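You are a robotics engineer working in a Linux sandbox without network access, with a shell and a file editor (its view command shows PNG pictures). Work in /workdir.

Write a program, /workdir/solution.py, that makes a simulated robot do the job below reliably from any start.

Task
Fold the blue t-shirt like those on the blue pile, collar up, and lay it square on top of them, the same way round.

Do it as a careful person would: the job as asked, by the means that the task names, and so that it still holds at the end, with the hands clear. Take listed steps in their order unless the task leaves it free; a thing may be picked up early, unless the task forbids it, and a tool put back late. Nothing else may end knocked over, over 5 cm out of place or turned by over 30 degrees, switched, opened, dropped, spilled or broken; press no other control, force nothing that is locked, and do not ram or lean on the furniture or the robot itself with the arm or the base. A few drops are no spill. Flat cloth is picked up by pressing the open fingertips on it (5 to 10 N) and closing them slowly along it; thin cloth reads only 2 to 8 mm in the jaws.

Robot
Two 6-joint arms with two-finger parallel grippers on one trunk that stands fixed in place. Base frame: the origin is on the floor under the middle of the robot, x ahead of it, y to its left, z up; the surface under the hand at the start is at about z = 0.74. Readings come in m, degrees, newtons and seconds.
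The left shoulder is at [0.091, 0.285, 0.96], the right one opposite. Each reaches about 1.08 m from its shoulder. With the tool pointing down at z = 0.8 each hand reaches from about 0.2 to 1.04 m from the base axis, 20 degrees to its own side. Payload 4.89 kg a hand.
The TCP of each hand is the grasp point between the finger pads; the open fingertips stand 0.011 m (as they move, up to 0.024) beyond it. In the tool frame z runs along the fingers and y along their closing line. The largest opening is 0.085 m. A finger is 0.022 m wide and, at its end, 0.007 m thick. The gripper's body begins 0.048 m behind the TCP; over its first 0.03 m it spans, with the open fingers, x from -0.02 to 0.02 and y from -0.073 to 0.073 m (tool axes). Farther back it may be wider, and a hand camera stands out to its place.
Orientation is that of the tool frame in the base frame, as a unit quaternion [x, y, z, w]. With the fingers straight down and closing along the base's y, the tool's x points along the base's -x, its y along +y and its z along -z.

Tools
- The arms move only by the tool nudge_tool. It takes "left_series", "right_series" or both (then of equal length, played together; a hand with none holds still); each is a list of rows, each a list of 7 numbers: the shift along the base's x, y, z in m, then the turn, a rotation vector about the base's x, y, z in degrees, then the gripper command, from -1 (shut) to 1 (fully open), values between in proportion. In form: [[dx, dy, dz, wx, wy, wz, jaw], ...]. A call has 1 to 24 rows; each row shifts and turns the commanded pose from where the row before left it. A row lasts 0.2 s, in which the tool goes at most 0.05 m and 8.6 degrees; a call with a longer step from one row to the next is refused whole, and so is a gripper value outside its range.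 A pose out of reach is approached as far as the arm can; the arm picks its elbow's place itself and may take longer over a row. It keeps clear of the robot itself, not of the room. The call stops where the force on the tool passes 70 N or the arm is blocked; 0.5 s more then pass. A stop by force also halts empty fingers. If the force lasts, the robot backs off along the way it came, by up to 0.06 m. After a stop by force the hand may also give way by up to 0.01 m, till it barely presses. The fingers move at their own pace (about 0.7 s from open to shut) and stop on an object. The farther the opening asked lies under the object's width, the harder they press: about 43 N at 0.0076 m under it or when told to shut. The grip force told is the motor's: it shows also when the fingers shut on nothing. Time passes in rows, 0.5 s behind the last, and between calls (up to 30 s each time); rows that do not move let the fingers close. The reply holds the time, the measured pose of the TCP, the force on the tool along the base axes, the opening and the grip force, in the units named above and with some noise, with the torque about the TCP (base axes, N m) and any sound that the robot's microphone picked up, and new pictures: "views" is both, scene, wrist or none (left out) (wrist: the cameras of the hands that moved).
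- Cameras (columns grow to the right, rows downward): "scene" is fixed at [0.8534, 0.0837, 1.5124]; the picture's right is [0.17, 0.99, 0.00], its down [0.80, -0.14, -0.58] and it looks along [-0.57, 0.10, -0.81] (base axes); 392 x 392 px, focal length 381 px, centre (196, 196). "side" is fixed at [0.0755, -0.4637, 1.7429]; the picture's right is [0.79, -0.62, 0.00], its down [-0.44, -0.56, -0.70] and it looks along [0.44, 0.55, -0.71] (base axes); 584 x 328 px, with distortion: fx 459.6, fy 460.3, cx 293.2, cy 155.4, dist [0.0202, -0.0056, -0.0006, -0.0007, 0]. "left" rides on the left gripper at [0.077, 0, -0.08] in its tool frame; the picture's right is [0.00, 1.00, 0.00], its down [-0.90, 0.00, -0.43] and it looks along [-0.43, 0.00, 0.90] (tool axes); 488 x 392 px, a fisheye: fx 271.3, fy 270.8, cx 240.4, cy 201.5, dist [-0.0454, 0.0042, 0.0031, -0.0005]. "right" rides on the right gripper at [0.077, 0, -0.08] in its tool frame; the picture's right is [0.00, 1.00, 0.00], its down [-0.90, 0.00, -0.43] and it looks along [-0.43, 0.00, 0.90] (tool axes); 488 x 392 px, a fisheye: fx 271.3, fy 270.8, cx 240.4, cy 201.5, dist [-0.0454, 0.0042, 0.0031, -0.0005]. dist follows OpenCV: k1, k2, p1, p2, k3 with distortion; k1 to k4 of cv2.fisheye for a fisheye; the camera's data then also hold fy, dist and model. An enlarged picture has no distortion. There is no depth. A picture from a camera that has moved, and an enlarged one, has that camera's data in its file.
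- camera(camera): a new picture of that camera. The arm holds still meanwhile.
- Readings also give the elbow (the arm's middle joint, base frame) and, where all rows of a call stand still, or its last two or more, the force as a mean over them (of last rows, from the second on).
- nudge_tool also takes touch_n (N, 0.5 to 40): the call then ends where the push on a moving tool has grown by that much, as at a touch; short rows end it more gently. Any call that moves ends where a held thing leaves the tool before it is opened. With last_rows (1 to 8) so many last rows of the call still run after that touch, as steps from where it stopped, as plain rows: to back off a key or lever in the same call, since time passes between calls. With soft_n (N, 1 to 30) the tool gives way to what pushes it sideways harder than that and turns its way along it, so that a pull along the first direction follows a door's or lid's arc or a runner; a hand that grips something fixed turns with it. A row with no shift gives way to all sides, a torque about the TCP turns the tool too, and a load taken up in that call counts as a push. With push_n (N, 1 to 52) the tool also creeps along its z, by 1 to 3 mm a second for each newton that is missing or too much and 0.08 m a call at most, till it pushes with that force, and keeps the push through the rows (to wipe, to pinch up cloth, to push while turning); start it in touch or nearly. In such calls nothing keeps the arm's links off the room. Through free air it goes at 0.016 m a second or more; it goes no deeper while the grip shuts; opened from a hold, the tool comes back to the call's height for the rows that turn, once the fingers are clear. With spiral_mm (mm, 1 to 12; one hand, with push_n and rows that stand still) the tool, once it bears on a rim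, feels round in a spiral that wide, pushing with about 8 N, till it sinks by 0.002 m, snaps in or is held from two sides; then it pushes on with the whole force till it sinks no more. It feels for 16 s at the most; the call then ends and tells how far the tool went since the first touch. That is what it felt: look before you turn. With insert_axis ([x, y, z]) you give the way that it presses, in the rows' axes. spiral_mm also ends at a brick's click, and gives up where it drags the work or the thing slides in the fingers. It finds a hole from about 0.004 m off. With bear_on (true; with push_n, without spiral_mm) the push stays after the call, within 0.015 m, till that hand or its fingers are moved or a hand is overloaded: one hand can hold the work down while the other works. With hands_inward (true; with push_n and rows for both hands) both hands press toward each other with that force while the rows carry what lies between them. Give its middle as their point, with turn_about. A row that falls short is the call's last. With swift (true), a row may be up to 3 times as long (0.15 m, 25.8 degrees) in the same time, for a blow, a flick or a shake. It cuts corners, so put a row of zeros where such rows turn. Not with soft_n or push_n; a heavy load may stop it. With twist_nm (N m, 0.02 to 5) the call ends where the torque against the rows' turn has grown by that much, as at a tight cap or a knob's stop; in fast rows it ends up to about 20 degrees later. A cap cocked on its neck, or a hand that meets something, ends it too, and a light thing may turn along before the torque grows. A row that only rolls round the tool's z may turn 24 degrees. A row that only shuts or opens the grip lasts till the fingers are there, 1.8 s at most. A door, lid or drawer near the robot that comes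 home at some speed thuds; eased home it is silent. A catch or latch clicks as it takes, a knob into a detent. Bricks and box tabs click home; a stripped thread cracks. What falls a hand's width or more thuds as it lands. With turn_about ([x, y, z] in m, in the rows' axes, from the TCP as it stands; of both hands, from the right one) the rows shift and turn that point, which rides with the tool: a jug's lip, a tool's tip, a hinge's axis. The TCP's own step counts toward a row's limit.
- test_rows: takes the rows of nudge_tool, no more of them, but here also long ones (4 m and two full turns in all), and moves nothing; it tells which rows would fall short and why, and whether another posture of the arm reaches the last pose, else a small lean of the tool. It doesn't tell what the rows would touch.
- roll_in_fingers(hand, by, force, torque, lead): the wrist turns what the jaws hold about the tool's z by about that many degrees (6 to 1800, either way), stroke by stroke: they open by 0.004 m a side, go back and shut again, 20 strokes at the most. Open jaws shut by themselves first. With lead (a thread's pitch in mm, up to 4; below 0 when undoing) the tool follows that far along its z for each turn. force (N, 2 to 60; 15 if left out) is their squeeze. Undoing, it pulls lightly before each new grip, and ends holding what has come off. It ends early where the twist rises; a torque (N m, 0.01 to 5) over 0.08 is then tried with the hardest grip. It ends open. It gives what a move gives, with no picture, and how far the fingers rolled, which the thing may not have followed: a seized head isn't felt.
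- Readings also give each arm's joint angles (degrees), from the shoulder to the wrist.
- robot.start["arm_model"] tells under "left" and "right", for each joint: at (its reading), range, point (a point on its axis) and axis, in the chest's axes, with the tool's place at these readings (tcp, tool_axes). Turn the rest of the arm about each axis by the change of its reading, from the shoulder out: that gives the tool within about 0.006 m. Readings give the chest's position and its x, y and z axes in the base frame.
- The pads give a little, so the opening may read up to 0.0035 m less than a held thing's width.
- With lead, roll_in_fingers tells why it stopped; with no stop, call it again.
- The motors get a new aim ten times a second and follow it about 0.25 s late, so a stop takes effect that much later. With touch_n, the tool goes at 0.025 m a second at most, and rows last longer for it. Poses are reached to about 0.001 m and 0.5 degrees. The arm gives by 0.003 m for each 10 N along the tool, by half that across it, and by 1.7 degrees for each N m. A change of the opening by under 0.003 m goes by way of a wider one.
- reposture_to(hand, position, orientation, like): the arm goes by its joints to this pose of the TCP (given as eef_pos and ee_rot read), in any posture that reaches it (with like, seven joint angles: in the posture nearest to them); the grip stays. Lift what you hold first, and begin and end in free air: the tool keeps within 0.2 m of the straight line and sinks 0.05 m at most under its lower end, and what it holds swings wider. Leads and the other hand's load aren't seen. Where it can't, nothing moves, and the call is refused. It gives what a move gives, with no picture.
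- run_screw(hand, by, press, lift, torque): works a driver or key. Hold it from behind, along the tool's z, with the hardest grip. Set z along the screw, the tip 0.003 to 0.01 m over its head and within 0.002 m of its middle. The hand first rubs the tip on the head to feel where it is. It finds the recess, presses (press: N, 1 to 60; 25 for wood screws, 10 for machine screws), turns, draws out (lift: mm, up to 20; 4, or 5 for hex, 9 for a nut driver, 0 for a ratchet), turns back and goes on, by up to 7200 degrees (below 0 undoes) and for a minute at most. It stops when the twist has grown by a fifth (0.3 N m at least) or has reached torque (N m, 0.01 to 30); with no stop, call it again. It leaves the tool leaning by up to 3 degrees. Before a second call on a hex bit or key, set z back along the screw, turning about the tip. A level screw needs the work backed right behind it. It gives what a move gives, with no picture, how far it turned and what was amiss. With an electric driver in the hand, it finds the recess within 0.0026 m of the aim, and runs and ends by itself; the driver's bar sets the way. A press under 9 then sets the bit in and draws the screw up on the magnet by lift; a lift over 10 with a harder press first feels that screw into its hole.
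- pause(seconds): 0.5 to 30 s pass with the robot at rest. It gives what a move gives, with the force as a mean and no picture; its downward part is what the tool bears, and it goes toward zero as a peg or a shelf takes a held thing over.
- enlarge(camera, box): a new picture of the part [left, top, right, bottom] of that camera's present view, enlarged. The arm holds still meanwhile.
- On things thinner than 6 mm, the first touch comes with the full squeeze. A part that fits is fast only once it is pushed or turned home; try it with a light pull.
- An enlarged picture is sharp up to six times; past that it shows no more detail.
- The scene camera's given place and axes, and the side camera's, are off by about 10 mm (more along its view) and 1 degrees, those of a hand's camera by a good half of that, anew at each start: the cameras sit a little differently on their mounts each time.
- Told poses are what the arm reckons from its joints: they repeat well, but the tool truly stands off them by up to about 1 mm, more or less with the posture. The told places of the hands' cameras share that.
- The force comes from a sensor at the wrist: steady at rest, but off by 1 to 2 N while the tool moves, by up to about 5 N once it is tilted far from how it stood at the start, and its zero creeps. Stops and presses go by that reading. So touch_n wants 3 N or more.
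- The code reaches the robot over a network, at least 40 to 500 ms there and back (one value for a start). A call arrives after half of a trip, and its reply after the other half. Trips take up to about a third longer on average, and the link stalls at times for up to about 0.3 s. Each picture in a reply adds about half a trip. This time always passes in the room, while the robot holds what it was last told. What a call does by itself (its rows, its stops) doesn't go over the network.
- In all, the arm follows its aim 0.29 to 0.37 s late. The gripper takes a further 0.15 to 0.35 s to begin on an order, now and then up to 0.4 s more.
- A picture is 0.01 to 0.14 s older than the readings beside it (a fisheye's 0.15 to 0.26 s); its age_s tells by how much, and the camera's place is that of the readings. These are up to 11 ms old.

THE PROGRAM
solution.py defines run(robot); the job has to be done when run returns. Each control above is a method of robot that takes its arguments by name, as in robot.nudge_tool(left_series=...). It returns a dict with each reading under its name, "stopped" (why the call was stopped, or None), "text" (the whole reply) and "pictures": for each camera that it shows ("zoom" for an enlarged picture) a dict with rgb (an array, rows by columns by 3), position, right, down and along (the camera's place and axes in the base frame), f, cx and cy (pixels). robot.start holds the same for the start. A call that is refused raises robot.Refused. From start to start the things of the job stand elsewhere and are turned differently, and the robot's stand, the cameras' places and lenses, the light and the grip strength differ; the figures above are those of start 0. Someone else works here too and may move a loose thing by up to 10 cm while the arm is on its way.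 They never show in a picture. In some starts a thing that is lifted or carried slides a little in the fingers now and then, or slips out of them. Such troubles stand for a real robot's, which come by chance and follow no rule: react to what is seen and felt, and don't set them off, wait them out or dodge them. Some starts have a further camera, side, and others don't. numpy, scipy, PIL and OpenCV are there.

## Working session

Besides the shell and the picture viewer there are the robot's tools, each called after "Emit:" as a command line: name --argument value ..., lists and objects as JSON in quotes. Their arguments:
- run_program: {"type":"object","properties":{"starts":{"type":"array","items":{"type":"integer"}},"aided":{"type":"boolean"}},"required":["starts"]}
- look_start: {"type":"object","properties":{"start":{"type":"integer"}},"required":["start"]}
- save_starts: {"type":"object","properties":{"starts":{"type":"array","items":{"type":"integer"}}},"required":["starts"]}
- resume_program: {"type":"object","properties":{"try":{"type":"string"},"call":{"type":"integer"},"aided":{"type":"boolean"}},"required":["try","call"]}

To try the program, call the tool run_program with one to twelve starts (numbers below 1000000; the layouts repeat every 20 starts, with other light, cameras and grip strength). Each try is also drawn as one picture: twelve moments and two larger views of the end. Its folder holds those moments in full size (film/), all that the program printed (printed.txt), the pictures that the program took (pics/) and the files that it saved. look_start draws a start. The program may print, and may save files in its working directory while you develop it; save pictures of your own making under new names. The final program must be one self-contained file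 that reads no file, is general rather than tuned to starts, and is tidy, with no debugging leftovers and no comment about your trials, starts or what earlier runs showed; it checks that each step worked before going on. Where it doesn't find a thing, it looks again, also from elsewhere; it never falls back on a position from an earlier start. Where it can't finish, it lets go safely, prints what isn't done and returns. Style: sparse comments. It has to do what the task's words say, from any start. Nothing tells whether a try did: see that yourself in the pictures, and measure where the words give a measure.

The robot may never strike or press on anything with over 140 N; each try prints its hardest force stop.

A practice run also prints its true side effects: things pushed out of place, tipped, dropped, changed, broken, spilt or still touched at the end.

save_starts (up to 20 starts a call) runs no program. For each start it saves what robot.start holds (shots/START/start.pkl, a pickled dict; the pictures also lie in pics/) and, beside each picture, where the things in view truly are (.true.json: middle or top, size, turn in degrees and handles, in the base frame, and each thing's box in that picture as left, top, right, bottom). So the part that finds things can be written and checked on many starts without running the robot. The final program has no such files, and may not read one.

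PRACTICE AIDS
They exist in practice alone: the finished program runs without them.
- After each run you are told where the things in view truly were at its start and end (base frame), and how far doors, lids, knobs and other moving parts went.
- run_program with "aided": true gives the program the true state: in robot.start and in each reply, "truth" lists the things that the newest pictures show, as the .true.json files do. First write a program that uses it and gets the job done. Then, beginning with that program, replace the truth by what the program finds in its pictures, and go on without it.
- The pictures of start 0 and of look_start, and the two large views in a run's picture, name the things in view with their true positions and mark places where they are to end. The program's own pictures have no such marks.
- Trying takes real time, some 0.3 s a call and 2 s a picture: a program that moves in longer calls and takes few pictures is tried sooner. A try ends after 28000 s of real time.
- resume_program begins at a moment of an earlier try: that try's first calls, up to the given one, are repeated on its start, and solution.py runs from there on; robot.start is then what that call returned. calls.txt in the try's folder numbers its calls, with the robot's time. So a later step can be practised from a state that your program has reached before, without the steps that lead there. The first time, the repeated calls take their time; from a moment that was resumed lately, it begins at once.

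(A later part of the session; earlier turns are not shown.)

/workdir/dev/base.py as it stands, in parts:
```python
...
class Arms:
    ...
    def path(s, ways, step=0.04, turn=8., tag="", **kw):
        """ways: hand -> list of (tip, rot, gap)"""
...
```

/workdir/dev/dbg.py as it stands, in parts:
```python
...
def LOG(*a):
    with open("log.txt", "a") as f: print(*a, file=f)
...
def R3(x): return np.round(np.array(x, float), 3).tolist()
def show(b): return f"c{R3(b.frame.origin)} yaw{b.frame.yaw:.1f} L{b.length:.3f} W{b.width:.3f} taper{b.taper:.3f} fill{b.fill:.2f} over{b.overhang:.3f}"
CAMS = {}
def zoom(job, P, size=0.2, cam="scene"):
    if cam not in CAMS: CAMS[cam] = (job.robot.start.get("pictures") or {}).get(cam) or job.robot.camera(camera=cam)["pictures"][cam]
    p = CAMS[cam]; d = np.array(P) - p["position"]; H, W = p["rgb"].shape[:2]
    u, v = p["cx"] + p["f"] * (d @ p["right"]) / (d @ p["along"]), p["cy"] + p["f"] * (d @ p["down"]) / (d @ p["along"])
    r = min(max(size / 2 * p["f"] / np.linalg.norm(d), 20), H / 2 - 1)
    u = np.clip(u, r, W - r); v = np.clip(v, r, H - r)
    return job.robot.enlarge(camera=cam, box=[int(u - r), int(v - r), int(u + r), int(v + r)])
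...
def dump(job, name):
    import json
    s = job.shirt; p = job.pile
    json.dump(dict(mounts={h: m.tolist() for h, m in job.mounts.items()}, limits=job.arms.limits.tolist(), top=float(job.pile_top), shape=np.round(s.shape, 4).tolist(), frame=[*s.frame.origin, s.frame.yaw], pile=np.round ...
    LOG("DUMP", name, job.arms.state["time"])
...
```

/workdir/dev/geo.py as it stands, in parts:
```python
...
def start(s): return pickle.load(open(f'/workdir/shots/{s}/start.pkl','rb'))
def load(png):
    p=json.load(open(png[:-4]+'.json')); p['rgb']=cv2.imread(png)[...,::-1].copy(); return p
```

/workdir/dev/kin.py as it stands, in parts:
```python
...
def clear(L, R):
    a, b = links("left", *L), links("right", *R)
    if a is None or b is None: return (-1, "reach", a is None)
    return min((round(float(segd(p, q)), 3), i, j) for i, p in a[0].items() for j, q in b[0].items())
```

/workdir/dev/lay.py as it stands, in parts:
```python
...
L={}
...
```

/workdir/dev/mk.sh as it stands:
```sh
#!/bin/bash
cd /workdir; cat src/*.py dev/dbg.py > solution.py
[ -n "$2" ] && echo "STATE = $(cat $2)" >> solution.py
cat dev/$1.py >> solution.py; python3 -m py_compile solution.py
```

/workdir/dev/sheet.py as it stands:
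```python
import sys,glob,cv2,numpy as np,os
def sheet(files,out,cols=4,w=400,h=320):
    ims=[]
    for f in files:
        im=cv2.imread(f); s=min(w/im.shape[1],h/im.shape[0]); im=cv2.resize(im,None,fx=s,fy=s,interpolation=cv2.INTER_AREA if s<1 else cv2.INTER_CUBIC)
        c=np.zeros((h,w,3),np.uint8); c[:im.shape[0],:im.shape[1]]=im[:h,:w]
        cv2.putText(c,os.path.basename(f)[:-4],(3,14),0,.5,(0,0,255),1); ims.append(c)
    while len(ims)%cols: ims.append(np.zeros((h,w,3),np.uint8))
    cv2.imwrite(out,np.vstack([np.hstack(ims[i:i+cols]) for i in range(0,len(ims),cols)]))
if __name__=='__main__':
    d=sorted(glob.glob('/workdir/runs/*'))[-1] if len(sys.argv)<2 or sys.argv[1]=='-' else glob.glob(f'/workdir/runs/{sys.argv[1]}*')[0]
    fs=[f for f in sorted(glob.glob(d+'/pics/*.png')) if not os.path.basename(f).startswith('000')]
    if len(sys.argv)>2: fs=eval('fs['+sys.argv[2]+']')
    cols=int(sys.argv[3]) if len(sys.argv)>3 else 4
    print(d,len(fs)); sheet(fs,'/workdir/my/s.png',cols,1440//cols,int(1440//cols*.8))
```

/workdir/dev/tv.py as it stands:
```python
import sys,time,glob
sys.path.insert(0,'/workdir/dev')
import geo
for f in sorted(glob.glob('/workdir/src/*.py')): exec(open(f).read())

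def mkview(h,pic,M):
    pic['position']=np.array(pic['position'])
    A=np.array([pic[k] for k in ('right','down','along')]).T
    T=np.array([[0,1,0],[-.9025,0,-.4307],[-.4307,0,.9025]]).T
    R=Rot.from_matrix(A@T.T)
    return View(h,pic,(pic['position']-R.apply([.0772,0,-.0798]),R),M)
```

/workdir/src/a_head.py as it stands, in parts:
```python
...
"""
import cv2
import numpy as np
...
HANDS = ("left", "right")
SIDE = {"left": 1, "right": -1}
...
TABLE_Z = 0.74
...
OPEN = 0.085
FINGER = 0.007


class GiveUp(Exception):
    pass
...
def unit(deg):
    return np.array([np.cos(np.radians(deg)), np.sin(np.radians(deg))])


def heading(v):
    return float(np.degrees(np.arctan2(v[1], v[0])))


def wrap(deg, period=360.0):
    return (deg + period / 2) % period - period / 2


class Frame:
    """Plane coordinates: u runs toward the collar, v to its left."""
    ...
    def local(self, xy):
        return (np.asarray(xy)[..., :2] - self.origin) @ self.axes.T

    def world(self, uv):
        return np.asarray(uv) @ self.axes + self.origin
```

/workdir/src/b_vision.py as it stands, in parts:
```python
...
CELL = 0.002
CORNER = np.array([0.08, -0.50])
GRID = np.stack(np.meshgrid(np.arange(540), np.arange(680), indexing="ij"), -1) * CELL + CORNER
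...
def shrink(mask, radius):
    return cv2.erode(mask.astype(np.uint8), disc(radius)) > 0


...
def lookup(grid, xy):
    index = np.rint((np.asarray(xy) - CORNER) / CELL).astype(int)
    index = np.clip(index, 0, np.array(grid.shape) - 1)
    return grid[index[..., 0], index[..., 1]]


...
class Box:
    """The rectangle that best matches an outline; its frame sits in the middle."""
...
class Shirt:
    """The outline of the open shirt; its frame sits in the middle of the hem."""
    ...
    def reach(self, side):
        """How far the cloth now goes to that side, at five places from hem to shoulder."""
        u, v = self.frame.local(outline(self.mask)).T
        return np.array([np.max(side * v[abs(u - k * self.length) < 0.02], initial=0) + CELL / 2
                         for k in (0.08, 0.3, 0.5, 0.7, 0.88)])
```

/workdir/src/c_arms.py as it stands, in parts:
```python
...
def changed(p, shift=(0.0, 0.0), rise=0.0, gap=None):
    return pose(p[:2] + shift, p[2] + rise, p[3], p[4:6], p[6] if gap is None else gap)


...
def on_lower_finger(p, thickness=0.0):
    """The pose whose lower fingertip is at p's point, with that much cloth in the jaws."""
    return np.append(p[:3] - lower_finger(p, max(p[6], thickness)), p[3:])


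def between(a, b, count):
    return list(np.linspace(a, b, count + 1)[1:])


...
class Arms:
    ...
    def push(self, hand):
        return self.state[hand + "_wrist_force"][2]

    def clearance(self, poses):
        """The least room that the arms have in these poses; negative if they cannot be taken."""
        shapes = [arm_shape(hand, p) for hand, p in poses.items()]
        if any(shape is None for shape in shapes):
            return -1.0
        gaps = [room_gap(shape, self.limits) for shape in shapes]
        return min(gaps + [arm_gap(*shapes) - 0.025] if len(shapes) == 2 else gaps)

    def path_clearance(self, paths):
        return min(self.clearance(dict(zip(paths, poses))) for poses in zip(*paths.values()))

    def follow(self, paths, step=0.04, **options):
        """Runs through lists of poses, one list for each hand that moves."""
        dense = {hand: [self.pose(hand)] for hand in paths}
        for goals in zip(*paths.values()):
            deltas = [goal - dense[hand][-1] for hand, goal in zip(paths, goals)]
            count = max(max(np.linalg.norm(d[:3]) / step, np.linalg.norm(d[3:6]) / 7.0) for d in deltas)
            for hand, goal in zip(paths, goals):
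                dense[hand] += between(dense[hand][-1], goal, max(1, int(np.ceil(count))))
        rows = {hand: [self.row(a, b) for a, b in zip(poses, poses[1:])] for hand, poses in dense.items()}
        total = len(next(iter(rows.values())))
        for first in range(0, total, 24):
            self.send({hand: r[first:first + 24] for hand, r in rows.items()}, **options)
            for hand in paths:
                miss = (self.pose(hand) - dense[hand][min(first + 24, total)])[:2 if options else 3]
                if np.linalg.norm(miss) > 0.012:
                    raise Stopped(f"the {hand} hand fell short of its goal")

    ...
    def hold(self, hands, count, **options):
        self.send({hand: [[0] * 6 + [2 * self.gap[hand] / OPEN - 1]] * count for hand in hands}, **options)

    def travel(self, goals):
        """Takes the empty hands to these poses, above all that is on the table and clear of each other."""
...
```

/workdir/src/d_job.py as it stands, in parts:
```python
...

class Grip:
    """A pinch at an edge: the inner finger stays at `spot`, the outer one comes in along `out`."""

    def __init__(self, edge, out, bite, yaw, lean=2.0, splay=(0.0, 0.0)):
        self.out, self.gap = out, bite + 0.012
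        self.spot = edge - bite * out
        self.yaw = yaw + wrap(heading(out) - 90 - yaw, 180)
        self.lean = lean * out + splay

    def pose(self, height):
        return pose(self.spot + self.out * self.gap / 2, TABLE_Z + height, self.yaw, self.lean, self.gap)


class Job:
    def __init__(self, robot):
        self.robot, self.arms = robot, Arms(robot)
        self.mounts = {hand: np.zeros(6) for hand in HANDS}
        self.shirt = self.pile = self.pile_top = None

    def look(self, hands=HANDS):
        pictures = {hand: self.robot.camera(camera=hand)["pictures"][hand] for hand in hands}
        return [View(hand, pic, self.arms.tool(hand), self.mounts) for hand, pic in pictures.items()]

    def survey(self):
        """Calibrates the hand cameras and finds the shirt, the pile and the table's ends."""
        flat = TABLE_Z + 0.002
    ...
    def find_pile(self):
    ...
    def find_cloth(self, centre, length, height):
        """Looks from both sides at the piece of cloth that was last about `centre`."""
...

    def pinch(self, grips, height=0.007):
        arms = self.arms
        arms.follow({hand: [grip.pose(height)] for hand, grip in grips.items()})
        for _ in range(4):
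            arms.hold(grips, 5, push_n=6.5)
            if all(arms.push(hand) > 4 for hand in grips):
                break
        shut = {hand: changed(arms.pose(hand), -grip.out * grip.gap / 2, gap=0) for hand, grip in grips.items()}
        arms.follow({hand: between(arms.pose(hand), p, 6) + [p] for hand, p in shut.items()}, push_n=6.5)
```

```bash
cd /workdir && python3 - <<'E'
s=open('src/d_job.py').read()
a=s.index('class Grip:'); b=s.index('class Job:')
s=s[:a]+'''class Grip:
    """A pinch at an edge: the inner finger stays at `spot`, the outer one comes in along `out`."""

    def __init__(self, edge, out, bite, yaw, splay=0.0, margin=0.009):
        self.out, self.gap = out, bite + margin
        self.spot = edge - bite * out
        self.yaw = yaw + wrap(heading(out) - 90 - yaw, 180)
        self.lean = 2.0 * out + splay * unit(self.yaw)

    def pose(self, height):
        return pose(self.spot + self.out * self.gap / 2, TABLE_Z + height, self.yaw, self.lean, self.gap)

    def turn_over(self, start, end, height, lean):
        """The arc that lays the pinched edge over to `end`, and the poses that leave it there."""
        span = end - start
        yaw = self.yaw + 2 * wrap(heading(span) - 90 - self.yaw, 180)
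        last = pose(end, TABLE_Z + height, yaw, lean * unit(heading(span)), 0)
        arc = between(pose(start, TABLE_Z + 0.004, self.yaw, self.lean, 0), last, 14)
        for p, t in zip(arc, np.linspace(0, 1, 15)[1:]):
            p[2] += 0.37 * np.linalg.norm(span) * np.sin(np.pi * t) ** 1.2
        free, away = on_lower_finger(changed(last, gap=0.04)), unit(2 * heading(span) - heading(-self.out))
        return arc, between(last, free, 3) + [free, changed(free, 0.02 * away, 0.008), changed(free, 0.03 * away, 0.05)]


'''+s[b:]
s+='''
    def lay_over(self, plans):
        """Pinches, turns over and lets go, by the first plan for which the arms have room."""
        arms = self.arms

        def poses(plan):
            return {hand: [grip.pose(0.12), grip.pose(0.0)] + arc[1::2] + leave[-2:]
                    for hand, (grip, arc, leave) in plan.items()}

        plan = arms.roomiest(plans, poses)
        grips, arcs, leaves = (dict(zip(plan, part)) for part in zip(*plan.values()))
        arms.travel({**Arms.REST, **{hand: grip.pose(0.07) for hand, grip in grips.items()}})
        self.pinch(grips)
        arms.follow(arcs)
        arms.follow(leaves, 0.02)

    def side_plans(self, side, corners):
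        frame, mirror = self.shirt.frame, np.array([1, side])
        for splays, lean in product(SPLAYS, (34, 24, 14)):
            plan = {}
            for hand, (corner, out, bite, edge) in corners.items():
                grip = Grip(frame.world(corner * mirror), unit(frame.yaw + side * out), bite, 0, splays[hand])
                u, v = frame.local(grip.spot) * mirror
                end = frame.world([u, side * (2 * edge - v + 0.005)])
                plan[hand] = grip, *grip.turn_over(grip.spot, end, 0.026, lean)
            yield plan

    def fold_side(self, side):
        shirt, edge = self.shirt, self.pile.width / 2
        corners = {"left": (shirt.cuffs[side][0], 82, 0.035, edge + 0.003),
                   "right": (np.array([0, shirt.half]), 125, 0.04, edge - 0.005)}
        self.lay_over(self.side_plans(side, corners))
        return self.find_cloth(shirt.frame.world([shirt.length / 2, 0]), shirt.length, 0.004)

    def hem_plans(self, strip):
        frame, bite = strip.frame, 0.03
        u, v = frame.local(strip.points).T
        shoulder = u.max() - self.shirt.length + self.shirt.shoulder(strip.width / 2)
        slack = frame.world([u.min(), 0])[0] - 0.25
        for lean, pull, splay in product((32, 22, 12), (slack, slack + 0.04, slack - 0.04), (3, 6)):
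            plan, back = {}, -max(pull, 0) * frame.axes[0]
            for hand, side in SIDE.items():
                across = np.polyval(strip.edge(side), u.min()) - side * 0.02
                hem = u[abs(v - across) < 0.011].min()
                grip = Grip(frame.world([hem, across]), -frame.axes[0], bite, -90 * side, -splay, 0.012)
                end = frame.world([shoulder - 0.008 - bite, across])
                arc, leave = grip.turn_over(grip.spot + back, end + back, 0.034, lean)
                drag = [pose(grip.spot + k * back, TABLE_Z + 0.01, grip.yaw, grip.lean, 0) for k in (0.15, 0.4, 0.75, 1)]
                plan[hand] = grip, drag + arc, leave
            yield plan

    def fold_hem(self, strip):
        self.lay_over(self.hem_plans(strip))
        centre = (self.arms.pose("left") + self.arms.pose("right"))[:2] / 2 - 0.1 * strip.frame.axes[0]
        return self.find_cloth(centre, self.pile.length, 0.012)

    def take_packet(self, packet):
        """The right hand raises the folded end, so that the left one can slip over all layers at the side."""
        arms, frame = self.arms, packet.frame
        along, across = frame.axes

        def at_nose(depth, height, gap, lean):
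            xy = frame.world([depth - packet.length / 2, 0.02])
            return on_lower_finger(pose(xy, TABLE_Z + height, frame.yaw + 90, -lean * along, gap), 0.008)

        def at_side(depth, height, gap):
            xy = frame.world([0, packet.width / 2 - depth])
            return on_lower_finger(pose(xy, TABLE_Z + height, frame.yaw, 58 * across, gap), 0.012)

        arms.travel({"left": at_side(-0.03, 0.05, OPEN), "right": at_nose(-0.02, 0.05, 0.06, 52)})
        before, inside, shut = at_nose(-0.018, 0.0065, 0.06, 52), at_nose(0.025, 0.0065, 0.06, 52), at_nose(0.025, 0.0075, 0, 47)
        arms.follow({"right": [before] + between(before, inside, 4) + between(inside, shut, 6) + [shut]})
        raised = at_nose(0.04, 0.075, 0, 42)
        arms.follow({"right": [raised], "left": [at_side(-0.03, 0.009, OPEN)]}, 0.02)
        inside = at_side(DEPTH, 0.009, OPEN)
        arms.follow({"left": [inside]}, 0.015)
        arms.follow({"right": [at_nose(0.027, 0.022, 0, 47)]}, 0.02)
        shut = at_side(DEPTH, 0.02, 0)
        arms.follow({"left": between(inside, shut, 6) + [shut]})
        arms.follow({"right": between(arms.pose("right"), at_nose(0.027, 0.012, 0.05, 50), 3)
                     + [at_nose(0.027, 0.012, 0.05, 50), at_nose(-0.025, 0.012, 0.05, 50), at_nose(-0.03, 0.08, 0.05, 45)]}, 0.02)

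    def lay_on_pile(self, packet):
        arms, pile = self.arms, self.pile.frame
        held, across, drop = arms.pose("left"), packet.frame.axes[1], packet.width - DEPTH
        arms.follow({"right": [pose(packet.frame.world([-0.12, -0.25]), TABLE_Z + 0.16, -90 + 180, (0, -55))]})
        lift = [pose(held[:2] - s * across, held[2] + up, held[3], lean * across, 0)
                for s, up, lean in ((0.015, 0.06, 35), (0.05, 0.12, 10), (0.05, 0.21, 0))]
        arms.follow({"left": lift}, 0.025)

        def above(v, height, lean, gap=0.0):
            return pose(pile.world([0, v]), self.pile_top + height, pile.yaw, -lean * pile.axes[1], gap)

        far = packet.width / 2 - 0.005
        arms.follow({"left": [above(-0.08, drop + 0.07, 20), above(far, drop + 0.06, 25), above(far, drop + 0.005, 28)]}, 0.025)
        last = above(DEPTH - packet.width / 2, 0.028, 65)
        arms.follow({"left": [above(far - 0.03, 0.115, 35), above(far - 0.08, 0.075, 50), last]}, 0.02)
        free = on_lower_finger(changed(last, rise=-0.004, gap=0.045))
        arms.follow({"left": between(last, free, 3) + [free, changed(free, -0.08 * pile.axes[1])]}, 0.015)
'''
open('src/d_job.py','w').write(s)
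s=open('src/a_head.py').read()
s=s.replace("import cv2","from itertools import product\n\nimport cv2")
s=s.replace("FINGER = 0.007\n","""FINGER = 0.007
DEPTH = 0.05  # how far the fingers reach over the folded shirt
SPLAYS = [{"left": a, "right": b} for a, b in sorted(product((0, -5, 5, -10), (0, 5, 10)), key=np.linalg.norm)]
""")
open('src/a_head.py','w').write(s)
s=open('src/c_arms.py').read()
s=s.replace('''    def follow(self''','''    def roomiest(self, plans, poses):
        """The first plan whose poses leave the arms room, or else the one that comes nearest to it."""
        tried = []
        for plan in plans:
            tried.append((self.path_clearance(poses(plan)), plan))
            if tried[-1][0] > 0.002:
                break
        return max(tried, key=lambda entry: entry[0])[1]

    def follow(self''')
open('src/c_arms.py','w').write(s)
E
cat > dev/t1.py <<'E'
exec(open('/workdir/dev/tv.py').read())
from lay import L
import json
class R: start={}
def fill(P):
    m = np.zeros(GRID.shape[:2], np.uint8); cv2.fillPoly(m, [np.rint((np.array(P) - CORNER) / CELL).astype(np.int32)[:, ::-1].copy()], 1); return m > 0
d=json.load(open('/workdir/runs/009_start0/s0.json'))
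for n,l in L.items():
    job=Job(R); arms=job.arms
    F=Frame(l['hem'],l['yaw']); arms.limits=np.array([l['tray'][0]+.48,.59 if l['tray'][1]<-.36 else .64 if l['tray'][1]<-.3 else .69])
    job.shirt=shirt=Shirt(fill(F.world(d['shape'])))
    def poses(plan): return {hand: [grip.pose(0.12), grip.pose(0.0)] + arc[1::2] + leave[-2:] for hand, (grip, arc, leave) in plan.items()}
    out=[]
    for side in (-1,1,0):
        if side:
            corners = {"left": (shirt.cuffs[side][0], 82, 0.035, .093),"right": (np.array([0, shirt.half]), 125, 0.04, .085)}
            plans=job.side_plans(side,corners)
        else:
            sh=np.array(d['shape']); sh[:,1]=np.clip(sh[:,1],-.09,.09); plans=job.hem_plans(Box(fill(F.world(sh)),0))
        p=arms.roomiest(plans,poses)
        out.append(f"{arms.path_clearance(poses(p))*1000:.0f} L{p['left'][0].lean.round()} R{p['right'][0].lean.round()} end{np.linalg.norm(p['left'][1][-1][4:6]):.0f} x{p['left'][1][-1][0]:.2f}")
    print(n,' | '.join(out))
E
time python3 dev/t1.py
```

```text
0 42 L[ 0. -2.] R[-1. -2.] end34 x0.65 | 17 L[0. 2.] R[-1.  2.] end34 x0.65 | 25 L[-2.  3.] R[-2. -3.] end32 x0.64
1 60 L[ 0. -2.] R[-1. -2.] end34 x0.71 | 46 L[0. 2.] R[-1.  2.] end34 x0.71 | 25 L[-2.  3.] R[-2. -3.] end32 x0.64
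2 5 L[ 0. -2.] R[ 7. -7.] end24 x0.53 | -5 L[0. 2.] R[7. 8.] end34 x0.54 | -9 L[-2.  3.] R[-2. -3.] end32 x0.59
3 80 L[ 0. -2.] R[-1. -2.] end34 x0.69 | 78 L[0. 2.] R[-1.  2.] end34 x0.70 | 25 L[-2.  3.] R[-2. -3.] end32 x0.63
4 40 L[ 0. -2.] R[-1. -2.] end34 x0.60 | 23 L[0. 2.] R[-1.  2.] end34 x0.61 | 24 L[-2.  3.] R[-2. -3.] end32 x0.63
5 39 L[ 0. -2.] R[-1. -2.] end34 x0.60 | 24 L[0. 2.] R[-1.  2.] end34 x0.61 | 24 L[-2.  3.] R[-2. -3.] end32 x0.63
6 56 L[ 0. -2.] R[-1. -2.] end34 x0.63 | 45 L[0. 2.] R[-1.  2.] end34 x0.63 | 25 L[-2.  3.] R[-2. -3.] end32 x0.63
7 20 L[ 0. -2.] R[-1. -2.] end34 x0.59 | 25 L[0. 2.] R[-1.  2.] end34 x0.59 | 16 L[-2.  3.] R[-2. -3.] end32 x0.64
8 29 L[ 0. -2.] R[-1. -2.] end34 x0.60 | 29 L[0. 2.] R[-1.  2.] end34 x0.60 | 25 L[-2.  3.] R[-2. -3.] end32 x0.64
9 88 L[-5. -3.] R[-1. -2.] end34 x0.66 | 75 L[0. 2.] R[-1.  2.] end34 x0.67 | 25 L[-2.  3.] R[-2. -3.] end32 x0.63
10 -9 L[ 0. -2.] R[-1. -2.] end24 x0.52 | -7 L[0. 2.] R[7. 7.] end24 x0.52 | -9 L[-2.  3.] R[-2. -3.] end32 x0.58
11 43 L[ 0. -2.] R[-1. -2.] end34 x0.62 | 47 L[0. 2.] R[-1.  2.] end34 x0.62 | 25 L[-2.  3.] R[-2. -3.] end32 x0.64
12 63 L[ 0. -2.] R[-1. -2.] end34 x0.72 | 51 L[0. 2.] R[-1.  2.] end34 x0.72 | 25 L[-2.  3.] R[-2. -3.] end32 x0.63
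13 18 L[ 0. -2.] R[-1. -2.] end34 x0.58 | 17 L[0. 2.] R[-1.  2.] end34 x0.58 | 11 L[-2.  3.] R[-2. -3.] end32 x0.64
14 70 L[ 0. -2.] R[-1. -2.] end34 x0.64 | 60 L[0. 2.] R[-1.  2.] end34 x0.65 | 25 L[-2.  3.] R[-2. -3.] end32 x0.64
15 16 L[ 0. -2.] R[-1. -2.] end34 x0.58 | 9 L[0. 2.] R[3. 5.] end34 x0.58 | 7 L[-2.  3.] R[-2. -3.] end32 x0.63
16 29 L[ 0. -2.] R[-1. -2.] end34 x0.59 | 18 L[0. 2.] R[-1.  2.] end34 x0.60 | 13 L[-2.  3.] R[-2. -3.] end32 x0.63
17 -7 L[ 0. -2.] R[ 7. -8.] end34 x0.53 | 4 L[0. 2.] R[7. 7.] end24 x0.53 | -9 L[-2.  3.] R[-2. -3.] end32 x0.59
18 83 L[ 0. -2.] R[-1. -2.] end34 x0.66 | 78 L[0. 2.] R[-1.  2.] end34 x0.67 | 25 L[-2.  3.] R[-2. -3.] end32 x0.64
19 65 L[ 0. -2.] R[-1. -2.] end34 x0.68 | 38 L[0. 2.] R[-1.  2.] end34 x0.68 | 25 L[-2.  3.] R[-2. -3.] end32 x0.64
real	0m4.831s
user	0m4.582s
sys	0m0.158s
```

```bash
cd /workdir && python3 - <<'E'
s=open('src/d_job.py').read()
s=s.replace('''    def pinch(self, grips, height=0.007):
        arms = self.arms
        arms.follow({hand: [grip.pose(height)] for hand, grip in grips.items()})
        for _ in range(4):
            arms.hold(grips, 5, push_n=6.5)
            if all(arms.push(hand) > 4 for hand in grips):
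                break
''','''    def press(self, hands, force):
        for _ in range(4):
            self.arms.hold(hands, 5, push_n=force)
            if all(self.arms.push(hand) > 0.6 * force for hand in hands):
                return

    def slide(self, shift):
        """Draws the open shirt over the table by its leading edge."""
        arms, way = self.arms, unit(heading(shift))
        line = GRID[self.shirt.mask].mean(0) + np.arange(0, 0.3, CELL)[:, None] * way
        spot = line[lookup(shrink(self.shirt.mask, 0.035 / CELL), line)][-1]
        down = pose(spot, TABLE_Z + 0.008, wrap(heading(shift), 180), gap=0.07)
        hand = max(HANDS, key=lambda hand: arms.clearance({**Arms.REST, hand: down}))
        arms.travel({**Arms.REST, hand: down})
        self.press([hand], 3.5)
        arms.follow({hand: [changed(arms.pose(hand), shift)]}, 0.01, push_n=3.5)
        arms.follow({hand: [changed(arms.pose(hand), rise=0.05)]}, 0.02)

    def make_room(self):
        """Slides the shirt away from the robot's stand and from the pile if the fingers need the space."""
        shirt = self.shirt
        near = GRID[shirt.mask][:, 0].min()
        shift = np.array([0.26 - near if near < 0.23 else 0.0, 0.0])
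        gap = np.linalg.norm(self.pile.points - shirt.frame.world(shirt.cuffs[1][0]) - shift, axis=1).min()
        shift[1] = gap - 0.05 if gap < 0.035 else 0.0
        if shift.any():
            self.slide(shift)
            self.shirt = Shirt(self.find_cloth(GRID[shirt.mask].mean(0) + shift, shirt.length, 0.002))

    def pinch(self, grips):
        arms = self.arms
        arms.follow({hand: [grip.pose(0.008)] for hand, grip in grips.items()})
        self.press(grips, 6.5)
''')
open('src/d_job.py','w').write(s)
E
cat >> dev/dbg.py <<'E'
WATCH = []
_follow = Arms.follow
def follow(self, paths, *a, **o):
    _follow(self, paths, *a, **o)
    for w in WATCH: w()
Arms.follow = follow
def eye(job, cams=("left", "right"), size=0.4):
    def w():
        for c in cams:
            if c in HANDS: job.look([c])
            elif c == "scene" or "side" in job.robot.start["pictures"] or "side" in CAMS: zoom(job, job.arms.pose("left")[:3] - [0, 0, 0.03], size, c)
    return w
E
cat > dev/e8.py <<'E'

def run(robot):
    job = Job(robot); job.survey(); s = job.shirt
    LOG("mounts", {h: R3(m * 1000) for h, m in job.mounts.items()}, "limits", job.arms.limits, "top", job.pile_top, show(job.pile))
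    job.make_room(); s = job.shirt
    LOG("shirt", R3(s.frame.origin), s.frame.yaw, s.length, s.half, s.cuffs, s.asymmetry)
    m = job.fold_side(-1)
    LOG("misfit", s.follow(m, 1), R3(s.frame.origin), s.frame.yaw, "reach", R3(s.reach(-1)), R3(s.reach(1)))
    strip = Box(job.fold_side(1), 0)
    LOG("strip", show(strip)); dump(job, "s2")
    packet = Box(job.fold_hem(strip), 0)
    LOG("packet", show(packet)); dump(job, "s3")
    WATCH.append(eye(job, ("left", "right", "scene")))
    job.take_packet(packet); dump(job, "s4")
    job.lay_on_pile(packet)
    WATCH.clear()
    job.find_pile(); LOG("end", show(job.pile))
E
bash dev/mk.sh e8
```

```text
(no output)
```

Emit:
run_program --starts '[0,9,10,12]' --aided true

```text
start 0: the program ran to its end; ended at 155 s after 89 calls; force stops 0; side effects: none; picture: runs/010_start0/film.png
truly, at the start (base frame, m): blue t-shirt middle [0.548, 0.139, 0.742], its own corners (two of the hem, then the upper outer ends) [[0.314, -0.024, 0.742], [0.319, 0.309, 0.742], [0.666, 0.39, 0.743], [0.659, -0.115, 0.743]], the middle of its top edge [0.751, 0.136, 0.742], 100% lying open; folded blue t-shirt middle [0.497, 0.495, 0.771], turned -88.0 degrees; folded blue t-shirt middle [0.507, 0.5, 0.75], turned -91.0 degrees; white order tray middle [0.5, -0.285, 0.76], turned -90.0 degrees
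truly, at the end (base frame, m): blue t-shirt middle [0.473, 0.506, 0.798], its own corners (two of the hem, then the upper outer ends) [[0.555, 0.521, 0.786], [0.545, 0.479, 0.786], [0.503, 0.552, 0.8], [0.505, 0.484, 0.799]], the middle of its top edge [0.589, 0.542, 0.783], 28% lying open; folded blue t-shirt middle [0.497, 0.495, 0.771], turned -88.0 degrees; folded blue t-shirt middle [0.507, 0.5, 0.75], turned -91.0 degrees; white order tray middle [0.5, -0.285, 0.76], turned -90.0 degrees

start 9: the program ran to its end; ended at 155 s after 92 calls; force stops 0; side effects: none; picture: runs/010_start9/film.png
truly, at the start (base frame, m): blue t-shirt middle [0.562, 0.011, 0.742], its own corners (two of the hem, then the upper outer ends) [[0.341, -0.169, 0.742], [0.321, 0.163, 0.742], [0.661, 0.27, 0.743], [0.693, -0.233, 0.743]], the middle of its top edge [0.764, 0.024, 0.742], 100% lying open; folded blue t-shirt middle [0.471, 0.42, 0.771], turned -86.0 degrees; folded blue t-shirt middle [0.483, 0.426, 0.75], turned -88.0 degrees; white order tray middle [0.45, -0.385, 0.76], turned -90.0 degrees
truly, at the end (base frame, m): blue t-shirt middle [0.45, 0.43, 0.803], its own corners (two of the hem, then the upper outer ends) [[0.533, 0.419, 0.784], [0.52, 0.384, 0.79], [0.474, 0.485, 0.813], [0.488, 0.5, 0.809]], the middle of its top edge [0.55, 0.481, 0.783], 24% lying open; folded blue t-shirt middle [0.471, 0.42, 0.771], turned -86.0 degrees; folded blue t-shirt middle [0.483, 0.426, 0.75], turned -88.0 degrees; white order tray middle [0.45, -0.385, 0.76], turned -90.0 degrees

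start 10: the program crashed; ended at 113 s after 52 calls; force stops 0; side effects: none; picture: runs/010_start10/film.png
truly, at the start (base frame, m): blue t-shirt middle [0.42, 0.02, 0.742], its own corners (two of the hem, then the upper outer ends) [[0.186, -0.143, 0.742], [0.191, 0.19, 0.742], [0.539, 0.271, 0.743], [0.531, -0.234, 0.743]], the middle of its top edge [0.623, 0.017, 0.742], 100% lying open; folded blue t-shirt middle [0.377, 0.427, 0.771], turned -83.0 degrees; folded blue t-shirt middle [0.389, 0.436, 0.75], turned -86.0 degrees; white order tray middle [0.4, -0.385, 0.76], turned -90.0 degrees
truly, at the end (base frame, m): blue t-shirt middle [0.574, 0.018, 0.752], its own corners (two of the hem, then the upper outer ends) [[0.659, -0.01, 0.749], [0.665, 0.048, 0.75], [0.605, -0.036, 0.755], [0.599, 0.057, 0.753]], the middle of its top edge [0.697, 0.019, 0.742], 27% lying open; folded blue t-shirt middle [0.377, 0.427, 0.771], turned -83.0 degrees; folded blue t-shirt middle [0.389, 0.436, 0.75], turned -86.0 degrees
Traceback (most recent call last):
  File "solution.py", line 834, in run
    job.take_packet(packet); dump(job, "s4")
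    ~~~~~~~~~~~~~~~^^^^^^^^
  File "solution.py", line 734, in take_packet
    arms.travel({"left": at_side(-0.03, 0.05, OPEN), "right": at_nose(-0.02, 0.05, 0.06, 52)})
    ~~~~~~~~~~~^^^^^^^^^^^^^^^^^^^^^^^^^^^^^^^^^^^^^^^^^^^^^^^^^^^^^^^^^^^^^^^^^^^^^^^^^^^^^^^
  File "solution.py", line 528, in travel
    return self.follow({hand: [stop[hand] for stop in stops + [goals]] for hand in HANDS})
           ~~~~~~~~~~~^^^^^^^^^^^^^^^^^^^^^^^^^^^^^^^^^^^^^^^^^^^^^^^^^^^^^^^^^^^^^^^^^^^^
  File "solution.py", line 812, in follow
    _follow(self, paths, *a, **o)
    ~~~~~~~^^^^^^^^^^^^^^^^^^^^^^
  File "solution.py", line 492, in follow
    self.send({hand: r[first:first + 24] for hand, r in rows.items()}, **options)
    ~~~~~~~~~^^^^^^^^^^^^^^^^^^^^^^^^^^^^^^^^^^^^^^^^^^^^^^^^^^^^^^^^^^^^^^^^^^^^
  File "solution.py", line 771, in send
    try: _send(self, rows, **o)
         ~~~~~^^^^^^^^^^^^^^^^^
  File "solution.py", line 509, in send
    raise Stopped(self.state["stopped"])
<run_path>.Stopped: stopped in row 13 (left hand): the arm was blocked (forearm on something outside); the commanded pose is now the measured one

start 12: the program ran to its end; ended at 150 s after 100 calls; force stops 0; side effects: none; picture: runs/010_start12/film.png
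truly, at the start (base frame, m): blue t-shirt middle [0.619, 0.129, 0.742], its own corners (two of the hem, then the upper outer ends) [[0.396, -0.049, 0.742], [0.379, 0.284, 0.742], [0.721, 0.387, 0.743], [0.747, -0.117, 0.743]], the middle of its top edge [0.822, 0.14, 0.742], 100% lying open; folded blue t-shirt middle [0.617, 0.508, 0.771], turned -102.0 degrees; white order tray middle [0.55, -0.285, 0.76], turned -90.0 degrees; folded blue t-shirt middle [0.627, 0.506, 0.75], turned -105.0 degrees
truly, at the end (base frame, m): blue t-shirt middle [0.597, 0.521, 0.799], its own corners (two of the hem, then the upper outer ends) [[0.704, 0.537, 0.783], [0.667, 0.476, 0.787], [0.625, 0.57, 0.806], [0.62, 0.479, 0.808]], the middle of its top edge [0.714, 0.53, 0.783], 27% lying open; folded blue t-shirt middle [0.617, 0.508, 0.771], turned -102.0 degrees; folded blue t-shirt middle [0.627, 0.506, 0.75], turned -105.0 degrees; white order tray middle [0.55, -0.285, 0.76], turned -90.0 degrees
```

```bash
cd /workdir; for s in 0 9 10 12; do echo == $s; grep -v -e TRUTH -e '^\[' runs/010_start$s/log.txt | cut -c1-250; done; grep -v TRUTH runs/010_start0/log.txt | tail -n +8 | cut -c1-200; python3 dev/sheet.py 010_start0 "7:37" 6
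```

```text
== 0
mounts {'left': [4.31, -6.322, -8.933, -1.153, 0.276, 10.646], 'right': [-6.997, -8.279, 6.998, -4.816, -5.706, 1.252]} limits [0.982 0.686] top 0.774 c[0.494, 0.494] yaw2.7 L0.215 W0.179 taper0.011 fill0.99 over0.005
shirt [0.316, 0.141] -0.899999999999999 0.45037446732971465 0.16600239674188885 {1: (array([0.33951803, 0.25635817]), array([0.25231425, 0.2049821 ])), -1: (array([0.33759282, 0.25773549]), array([0.25072382, 0.20309323]))} 0.000979376446241649
misfit 0.0020882901772514453 [0.315, 0.135] -1.0436736140417215 reach [0.086, 0.088, 0.087, 0.087, 0.089] [0.167, 0.166, 0.166, 0.258, 0.196]
strip c[0.532, 0.133] yaw1.3 L0.433 W0.174 taper0.005 fill1.01 over0.009
DUMP s2 64.3
packet c[0.583, 0.135] yaw2.1 L0.224 W0.176 taper0.006 fill0.99 over0.007
DUMP s3 87.9
DUMP s4 120.2
end c[0.486, 0.505] yaw4.9 L0.237 W0.207 taper0.016 fill0.98 over0.010
== 9
mounts {'left': [2.669, -5.229, -0.033, -0.4, 2.135, -9.6], 'right': [-3.924, 1.392, 7.315, 3.847, -0.401, -6.235]} limits [0.93 0.59] top 0.774 c[0.467, 0.42] yaw4.5 L0.216 W0.182 taper0.012 fill0.99 over0.005
shirt [0.329, -0.003] 3.5000000000000013 0.4507309980001371 0.16635246019076136 {1: (array([0.34104243, 0.25679012]), array([0.25166203, 0.20414848])), -1: (array([0.33761126, 0.25796052]), array([0.25270573, 0.20467778]))} 0.000870882407949214
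misfit 0.00190032062507448 [0.328, -0.01] 3.510285628099791 reach [0.089, 0.089, 0.087, 0.088, 0.089] [0.166, 0.166, 0.166, 0.257, 0.202]
strip c[0.543, 0.009] yaw4.1 L0.433 W0.176 taper-0.001 fill1.01 over0.010
DUMP s2 63.9
packet c[0.586, 0.003] yaw1.1 L0.223 W0.183 taper0.022 fill0.99 over0.009
DUMP s3 89.0
DUMP s4 120.3
end c[0.463, 0.427] yaw8.3 L0.227 W0.203 taper0.033 fill0.97 over0.011
== 10
mounts {'left': [6.333, 8.507, -10.072, -0.395, 1.544, -4.412], 'right': [-2.129, -1.787, -1.871, -5.613, -5.078, -12.687]} limits [0.882 0.596] top 0.776 c[0.373, 0.428] yaw7.6 L0.214 W0.180 taper0.010 fill0.99 over0.007
shirt [0.275, 0.023] -0.6999999999999988 0.45077303692368786 0.16519552426885292 {1: (array([0.33624011, 0.25692873]), array([0.25288166, 0.20390639])), -1: (array([0.33849551, 0.25508192]), array([0.25186665, 0.20413647]))} 0.0008843256090334048
misfit 0.002234274318343026 [0.272, 0.021] -1.3065649265861867 reach [0.092, 0.092, 0.092, 0.09, 0.092] [0.165, 0.165, 0.165, 0.259, 0.198]
strip c[0.491, 0.02] yaw-0.3 L0.434 W0.178 taper-0.005 fill1.01 over0.010
DUMP s2 85.0
packet c[0.363, 0.454] yaw-11.4 L0.251 W0.186 taper0.132 fill0.94 over0.032
DUMP s3 109.2
== 12
mounts {'left': [-5.471, -7.133, 1.158, -0.582, -4.889, -0.097], 'right': [-2.49, -3.659, 4.2, 0.761, -4.29, -7.229]} limits [1.032 0.69 ] top 0.774 c[0.615, 0.509] yaw-11.8 L0.215 W0.180 taper0.011 fill0.99 over0.007
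shirt [0.39, 0.095] 2.500000000000002 0.44624784032228043 0.16641096037517406 {1: (array([0.33162806, 0.25874941]), array([0.24509084, 0.20247055])), -1: (array([0.33718104, 0.25598272]), array([0.25127129, 0.20618799]))} 0.0018528985545037055
misfit 0.002000960742927083 [0.388, 0.091] 1.9830709837529918 reach [0.086, 0.087, 0.085, 0.087, 0.087] [0.165, 0.166, 0.166, 0.257, 0.202]
strip c[0.604, 0.103] yaw2.5 L0.433 W0.173 taper0.000 fill1.01 over0.009
DUMP s2 75.0
packet c[0.589, 0.103] yaw3.3 L0.224 W0.174 taper0.007 fill0.99 over0.008
DUMP s3 98.7
DUMP s4 122.8
end c[0.608, 0.524] yaw-11.5 L0.239 W0.212 taper0.013 fill0.96 over0.008
[26.1|35] n2 l:[0.649, -0.109, 0.748][7, 0, -2] F0.3 g44.1/0 r:[0.322, -0.013, 0.748][-36, -1, -2] F-0.9 g49.1/0 
[28.1|48] n5P l:[0.649, -0.109, 0.74][7, 0, -2] F7.6 g44.5/1 r:[0.323, -0.012, 0.738][-36, -1, -2] F3.0 g49.5/0 
[30.1|64] n5P l:[0.649, -0.109, 0.74][7, 0, -2] F5.8 g44.5/1 r:[0.323, -0.012, 0.738][-36, -1, -2] F4.9 g49.5/2 
[32.5|88] n7P l:[0.646, -0.088, 0.743][7, 0, -2] F5.8 g2.3/42 r:[0.337, 0.008, 0.742][-36, -1, -2] F5.9 g2.7/31 
[36.4|122] n14 l:[0.649, 0.168, 0.763][-9, 1, 34] F-0.7 g2.3/43 r:[0.339, 0.099, 0.764][34, 1, 34] F1.2 g2.3/30 
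[39.2|140] n9 l:[0.651, 0.181, 0.826][-9, 1, 34] F-0.2 g39.8/0 r:[0.334, 0.109, 0.824][34, 1, 34] F0.3 g40.2/0 
[42.2|142] n10 l:[0.522, 0.253, 1.08][0, 8, 0] F0.6 g85.0/0 r:[0.521, 0.022, 1.08][0, 8, 0] F0.4 g85.0/0 
misfit 0.0020882901772514453 [0.315, 0.135] -1.0436736140417215 reach [0.086, 0.088, 0.087, 0.087, 0.089] [0.167, 0.166, 0.166, 0.258, 0.196]
[47.2|150] n13 l:[0.657, 0.373, 0.81][-9, 1, 2] F0.2 g44.5/0 r:[0.326, 0.289, 0.81][34, -1, 2] F-0.8 g49.5/0 
[48.6|151] n2 l:[0.656, 0.372, 0.748][-9, 1, 2] F0.3 g44.5/0 r:[0.327, 0.288, 0.748][34, -1, 2] F0.2 g49.5/0 
[50.7|163] n5P l:[0.657, 0.372, 0.74][-9, 1, 2] F6.5 g44.5/1 r:[0.327, 0.288, 0.738][34, -1, 2] F7.9 g49.5/1 
[54.1|196] n7P l:[0.653, 0.351, 0.743][-9, 0, 2] F7.6 g2.7/43 r:[0.341, 0.268, 0.742][34, -1, 1] F8.3 g3.9/7 
[58.2|236] n14 l:[0.647, 0.098, 0.763][7, -1, -34] F0.1 g2.7/42 r:[0.338, 0.176, 0.762][-36, 0, -34] F0.0 g3.9/7 
[61.1|259] n9 l:[0.65, 0.086, 0.826][7, -1, -34] F0.6 g40.2/0 r:[0.332, 0.166, 0.824][-36, -1, -34] F-0.5 g40.6/0 
[64.3|262] n11 l:[0.52, 0.246, 1.081][0, 8, 0] F1.0 g85.0/0 r:[0.52, 0.017, 1.08][0, 8, 0] F-0.3 g85.0/0 
strip c[0.532, 0.133] yaw1.3 L0.433 W0.174 taper0.005 fill1.01 over0.009
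DUMP s2 64.3
[70.1|270] n17 l:[0.322, 0.193, 0.81][-89, -2, 3] F0.6 g42.5/0 r:[0.326, 0.062, 0.81][91, -2, -3] F-0.6 g42.1/0 
[71.5|275] n2 l:[0.322, 0.194, 0.748][-89, -2, 3] F0.4 g42.5/0 r:[0.325, 0.063, 0.748][91, -2, -3] F-0.4 g42.5/0 
[73.5|292] n5P l:[0.323, 0.193, 0.742][-89, -2, 3] F4.4 g42.5/0 r:[0.326, 0.063, 0.74][91, -2, -3] F7.6 g42.9/2 
[75.9|316] n7P l:[0.343, 0.194, 0.745][-89, -2, 3] F6.4 g3.1/43 r:[0.346, 0.065, 0.744][91, -2, -3] F5.5 g3.5/43 
[80.8|371] n18 l:[0.633, 0.2, 0.772][-89, 32, 1] F0.4 g3.1/43 r:[0.636, 0.069, 0.77][91, 32, 1] F3.1 g3.5/43 
[83.7|398] n9 l:[0.646, 0.201, 0.834][-89, 32, 1] F-0.8 g39.8/0 r:[0.649, 0.069, 0.834][91, 32, 1] F1.6 g40.2/0 
[87.9|402] n16 l:[0.567, 0.248, 0.979][0, 8, 0] F-0.4 g85.0/0 r:[0.567, 0.018, 0.98][0, 8, 0] F-0.2 g85.0/0 
packet c[0.583, 0.135] yaw2.1 L0.224 W0.176 taper0.006 fill0.99 over0.007
DUMP s3 87.9
[94.7|411] n19 l:[0.58, 0.219, 0.82][2, -2, 58] F-0.9 g85.0/0 r:[0.473, 0.151, 0.811][92, -52, -2] F-1.8 g60.5/0 
[100.1|442] n13 r:[0.498, 0.153, 0.751][92, -47, -2] F1.0 g6.2/19 
[103.7|489] n4 r:[0.513, 0.153, 0.817][92, -42, -2] F-2.3 g5.9/18 l:[0.58, 0.22, 0.778][2, -2, 58] F-0.9 g85.0/0 
[107.6|532] n6 l:[0.583, 0.14, 0.778][2, -2, 58] F-0.9 g85.0/0 
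[111.0|572] n3 r:[0.5, 0.152, 0.765][92, -47, -2] F-1.4 g5.9/19 
[115.2|625] n7 l:[0.581, 0.17, 0.765][2, -2, 58] F-1.0 g7.4/31 
[120.2|688] n11 r:[0.46, 0.151, 0.835][92, -45, -2] F-2.1 g49.5/0 
DUMP s4 120.2
[125.3|747] n11 r:[0.473, -0.119, 0.9][90, 0, -55] F1.1 g84.6/0 
[130.6|807] n12 l:[0.583, 0.12, 0.975][2, 0, 0] F-0.9 g7.4/30 
[137.9|902] n23 l:[0.49, 0.577, 0.906][3, 1, -28] F0.3 g7.4/30 
[142.8|960] n10 l:[0.496, 0.456, 0.801][3, 3, -65] F0.1 g7.4/30 
[147.6|995] n10 l:[0.498, 0.388, 0.818][3, 3, -65] F-0.5 g44.9/0 
[154.2|1003] n19 l:[0.515, 0.484, 0.975][0, 18, -5] F-0.2 g85.0/0 r:[0.451, -0.18, 1.02][0, 0, 0] F-1.6 g84.6/0 
end c[0.486, 0.505] yaw4.9 L0.237 W0.207 taper0.016 fill0.98 over0.010
/workdir/runs/010_start0 30
```

View /workdir/my/s.png

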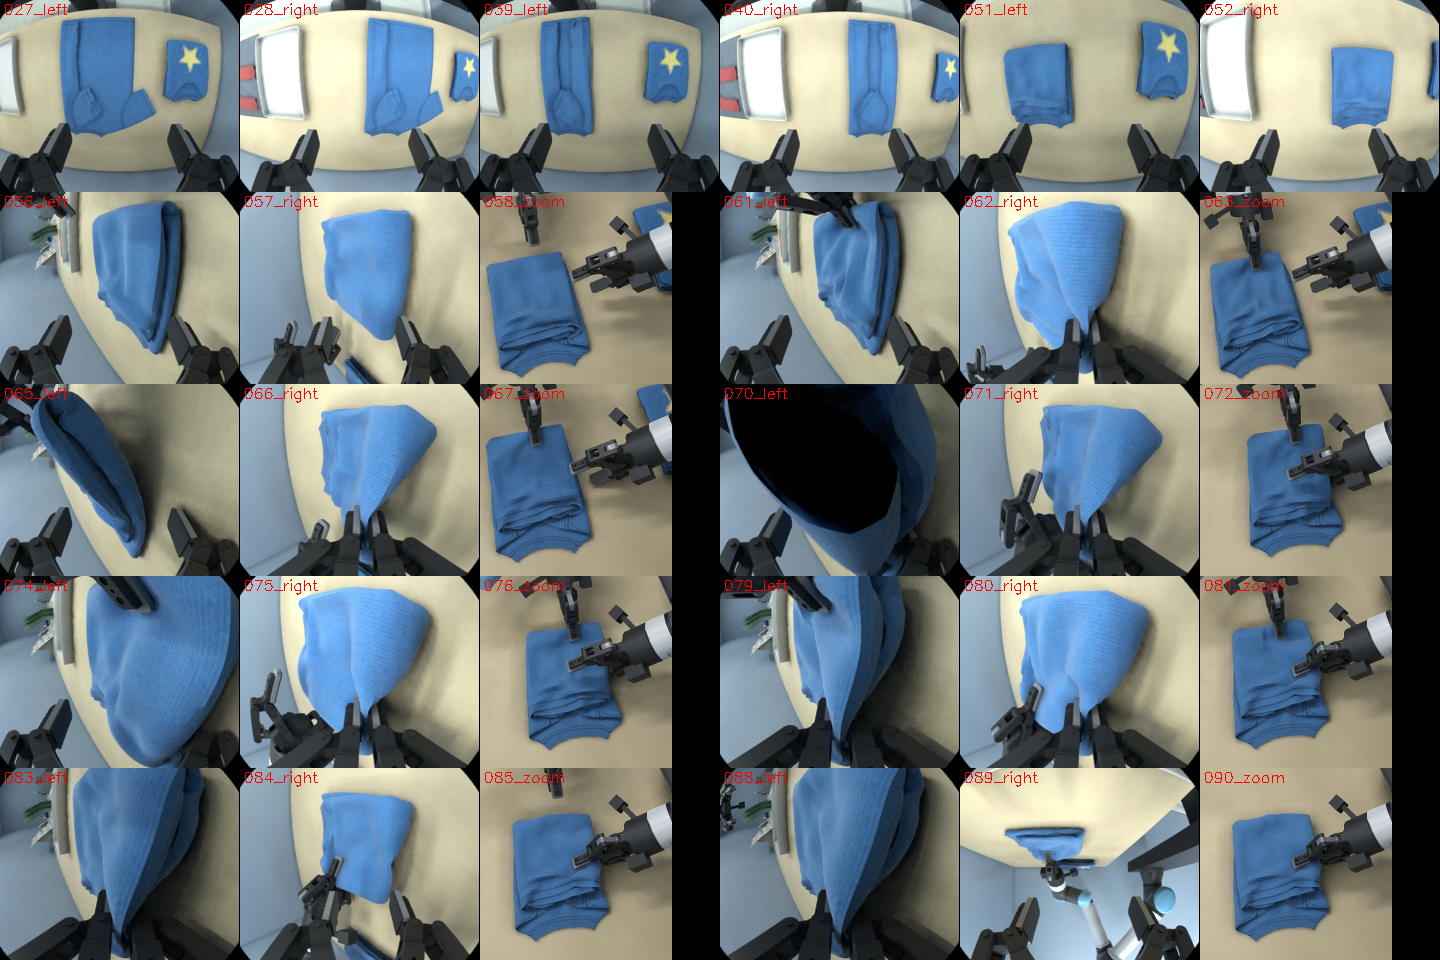

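```bash
cd /workdir && python3 dev/sheet.py 010_start0 "37:" 5; python3 - <<'E'
import sys,glob; sys.path.insert(0,'dev')
from sheet import sheet
fs=[]
for s in (0,9,12):
    f=sorted(glob.glob(f'runs/010_start{s}/pics/*.png')); fs+=[f[-1],f[-2],f[-12]]
sheet(fs,'my/s2.png',3,488,392)
E
```

```text
/workdir/runs/010_start0 13
```

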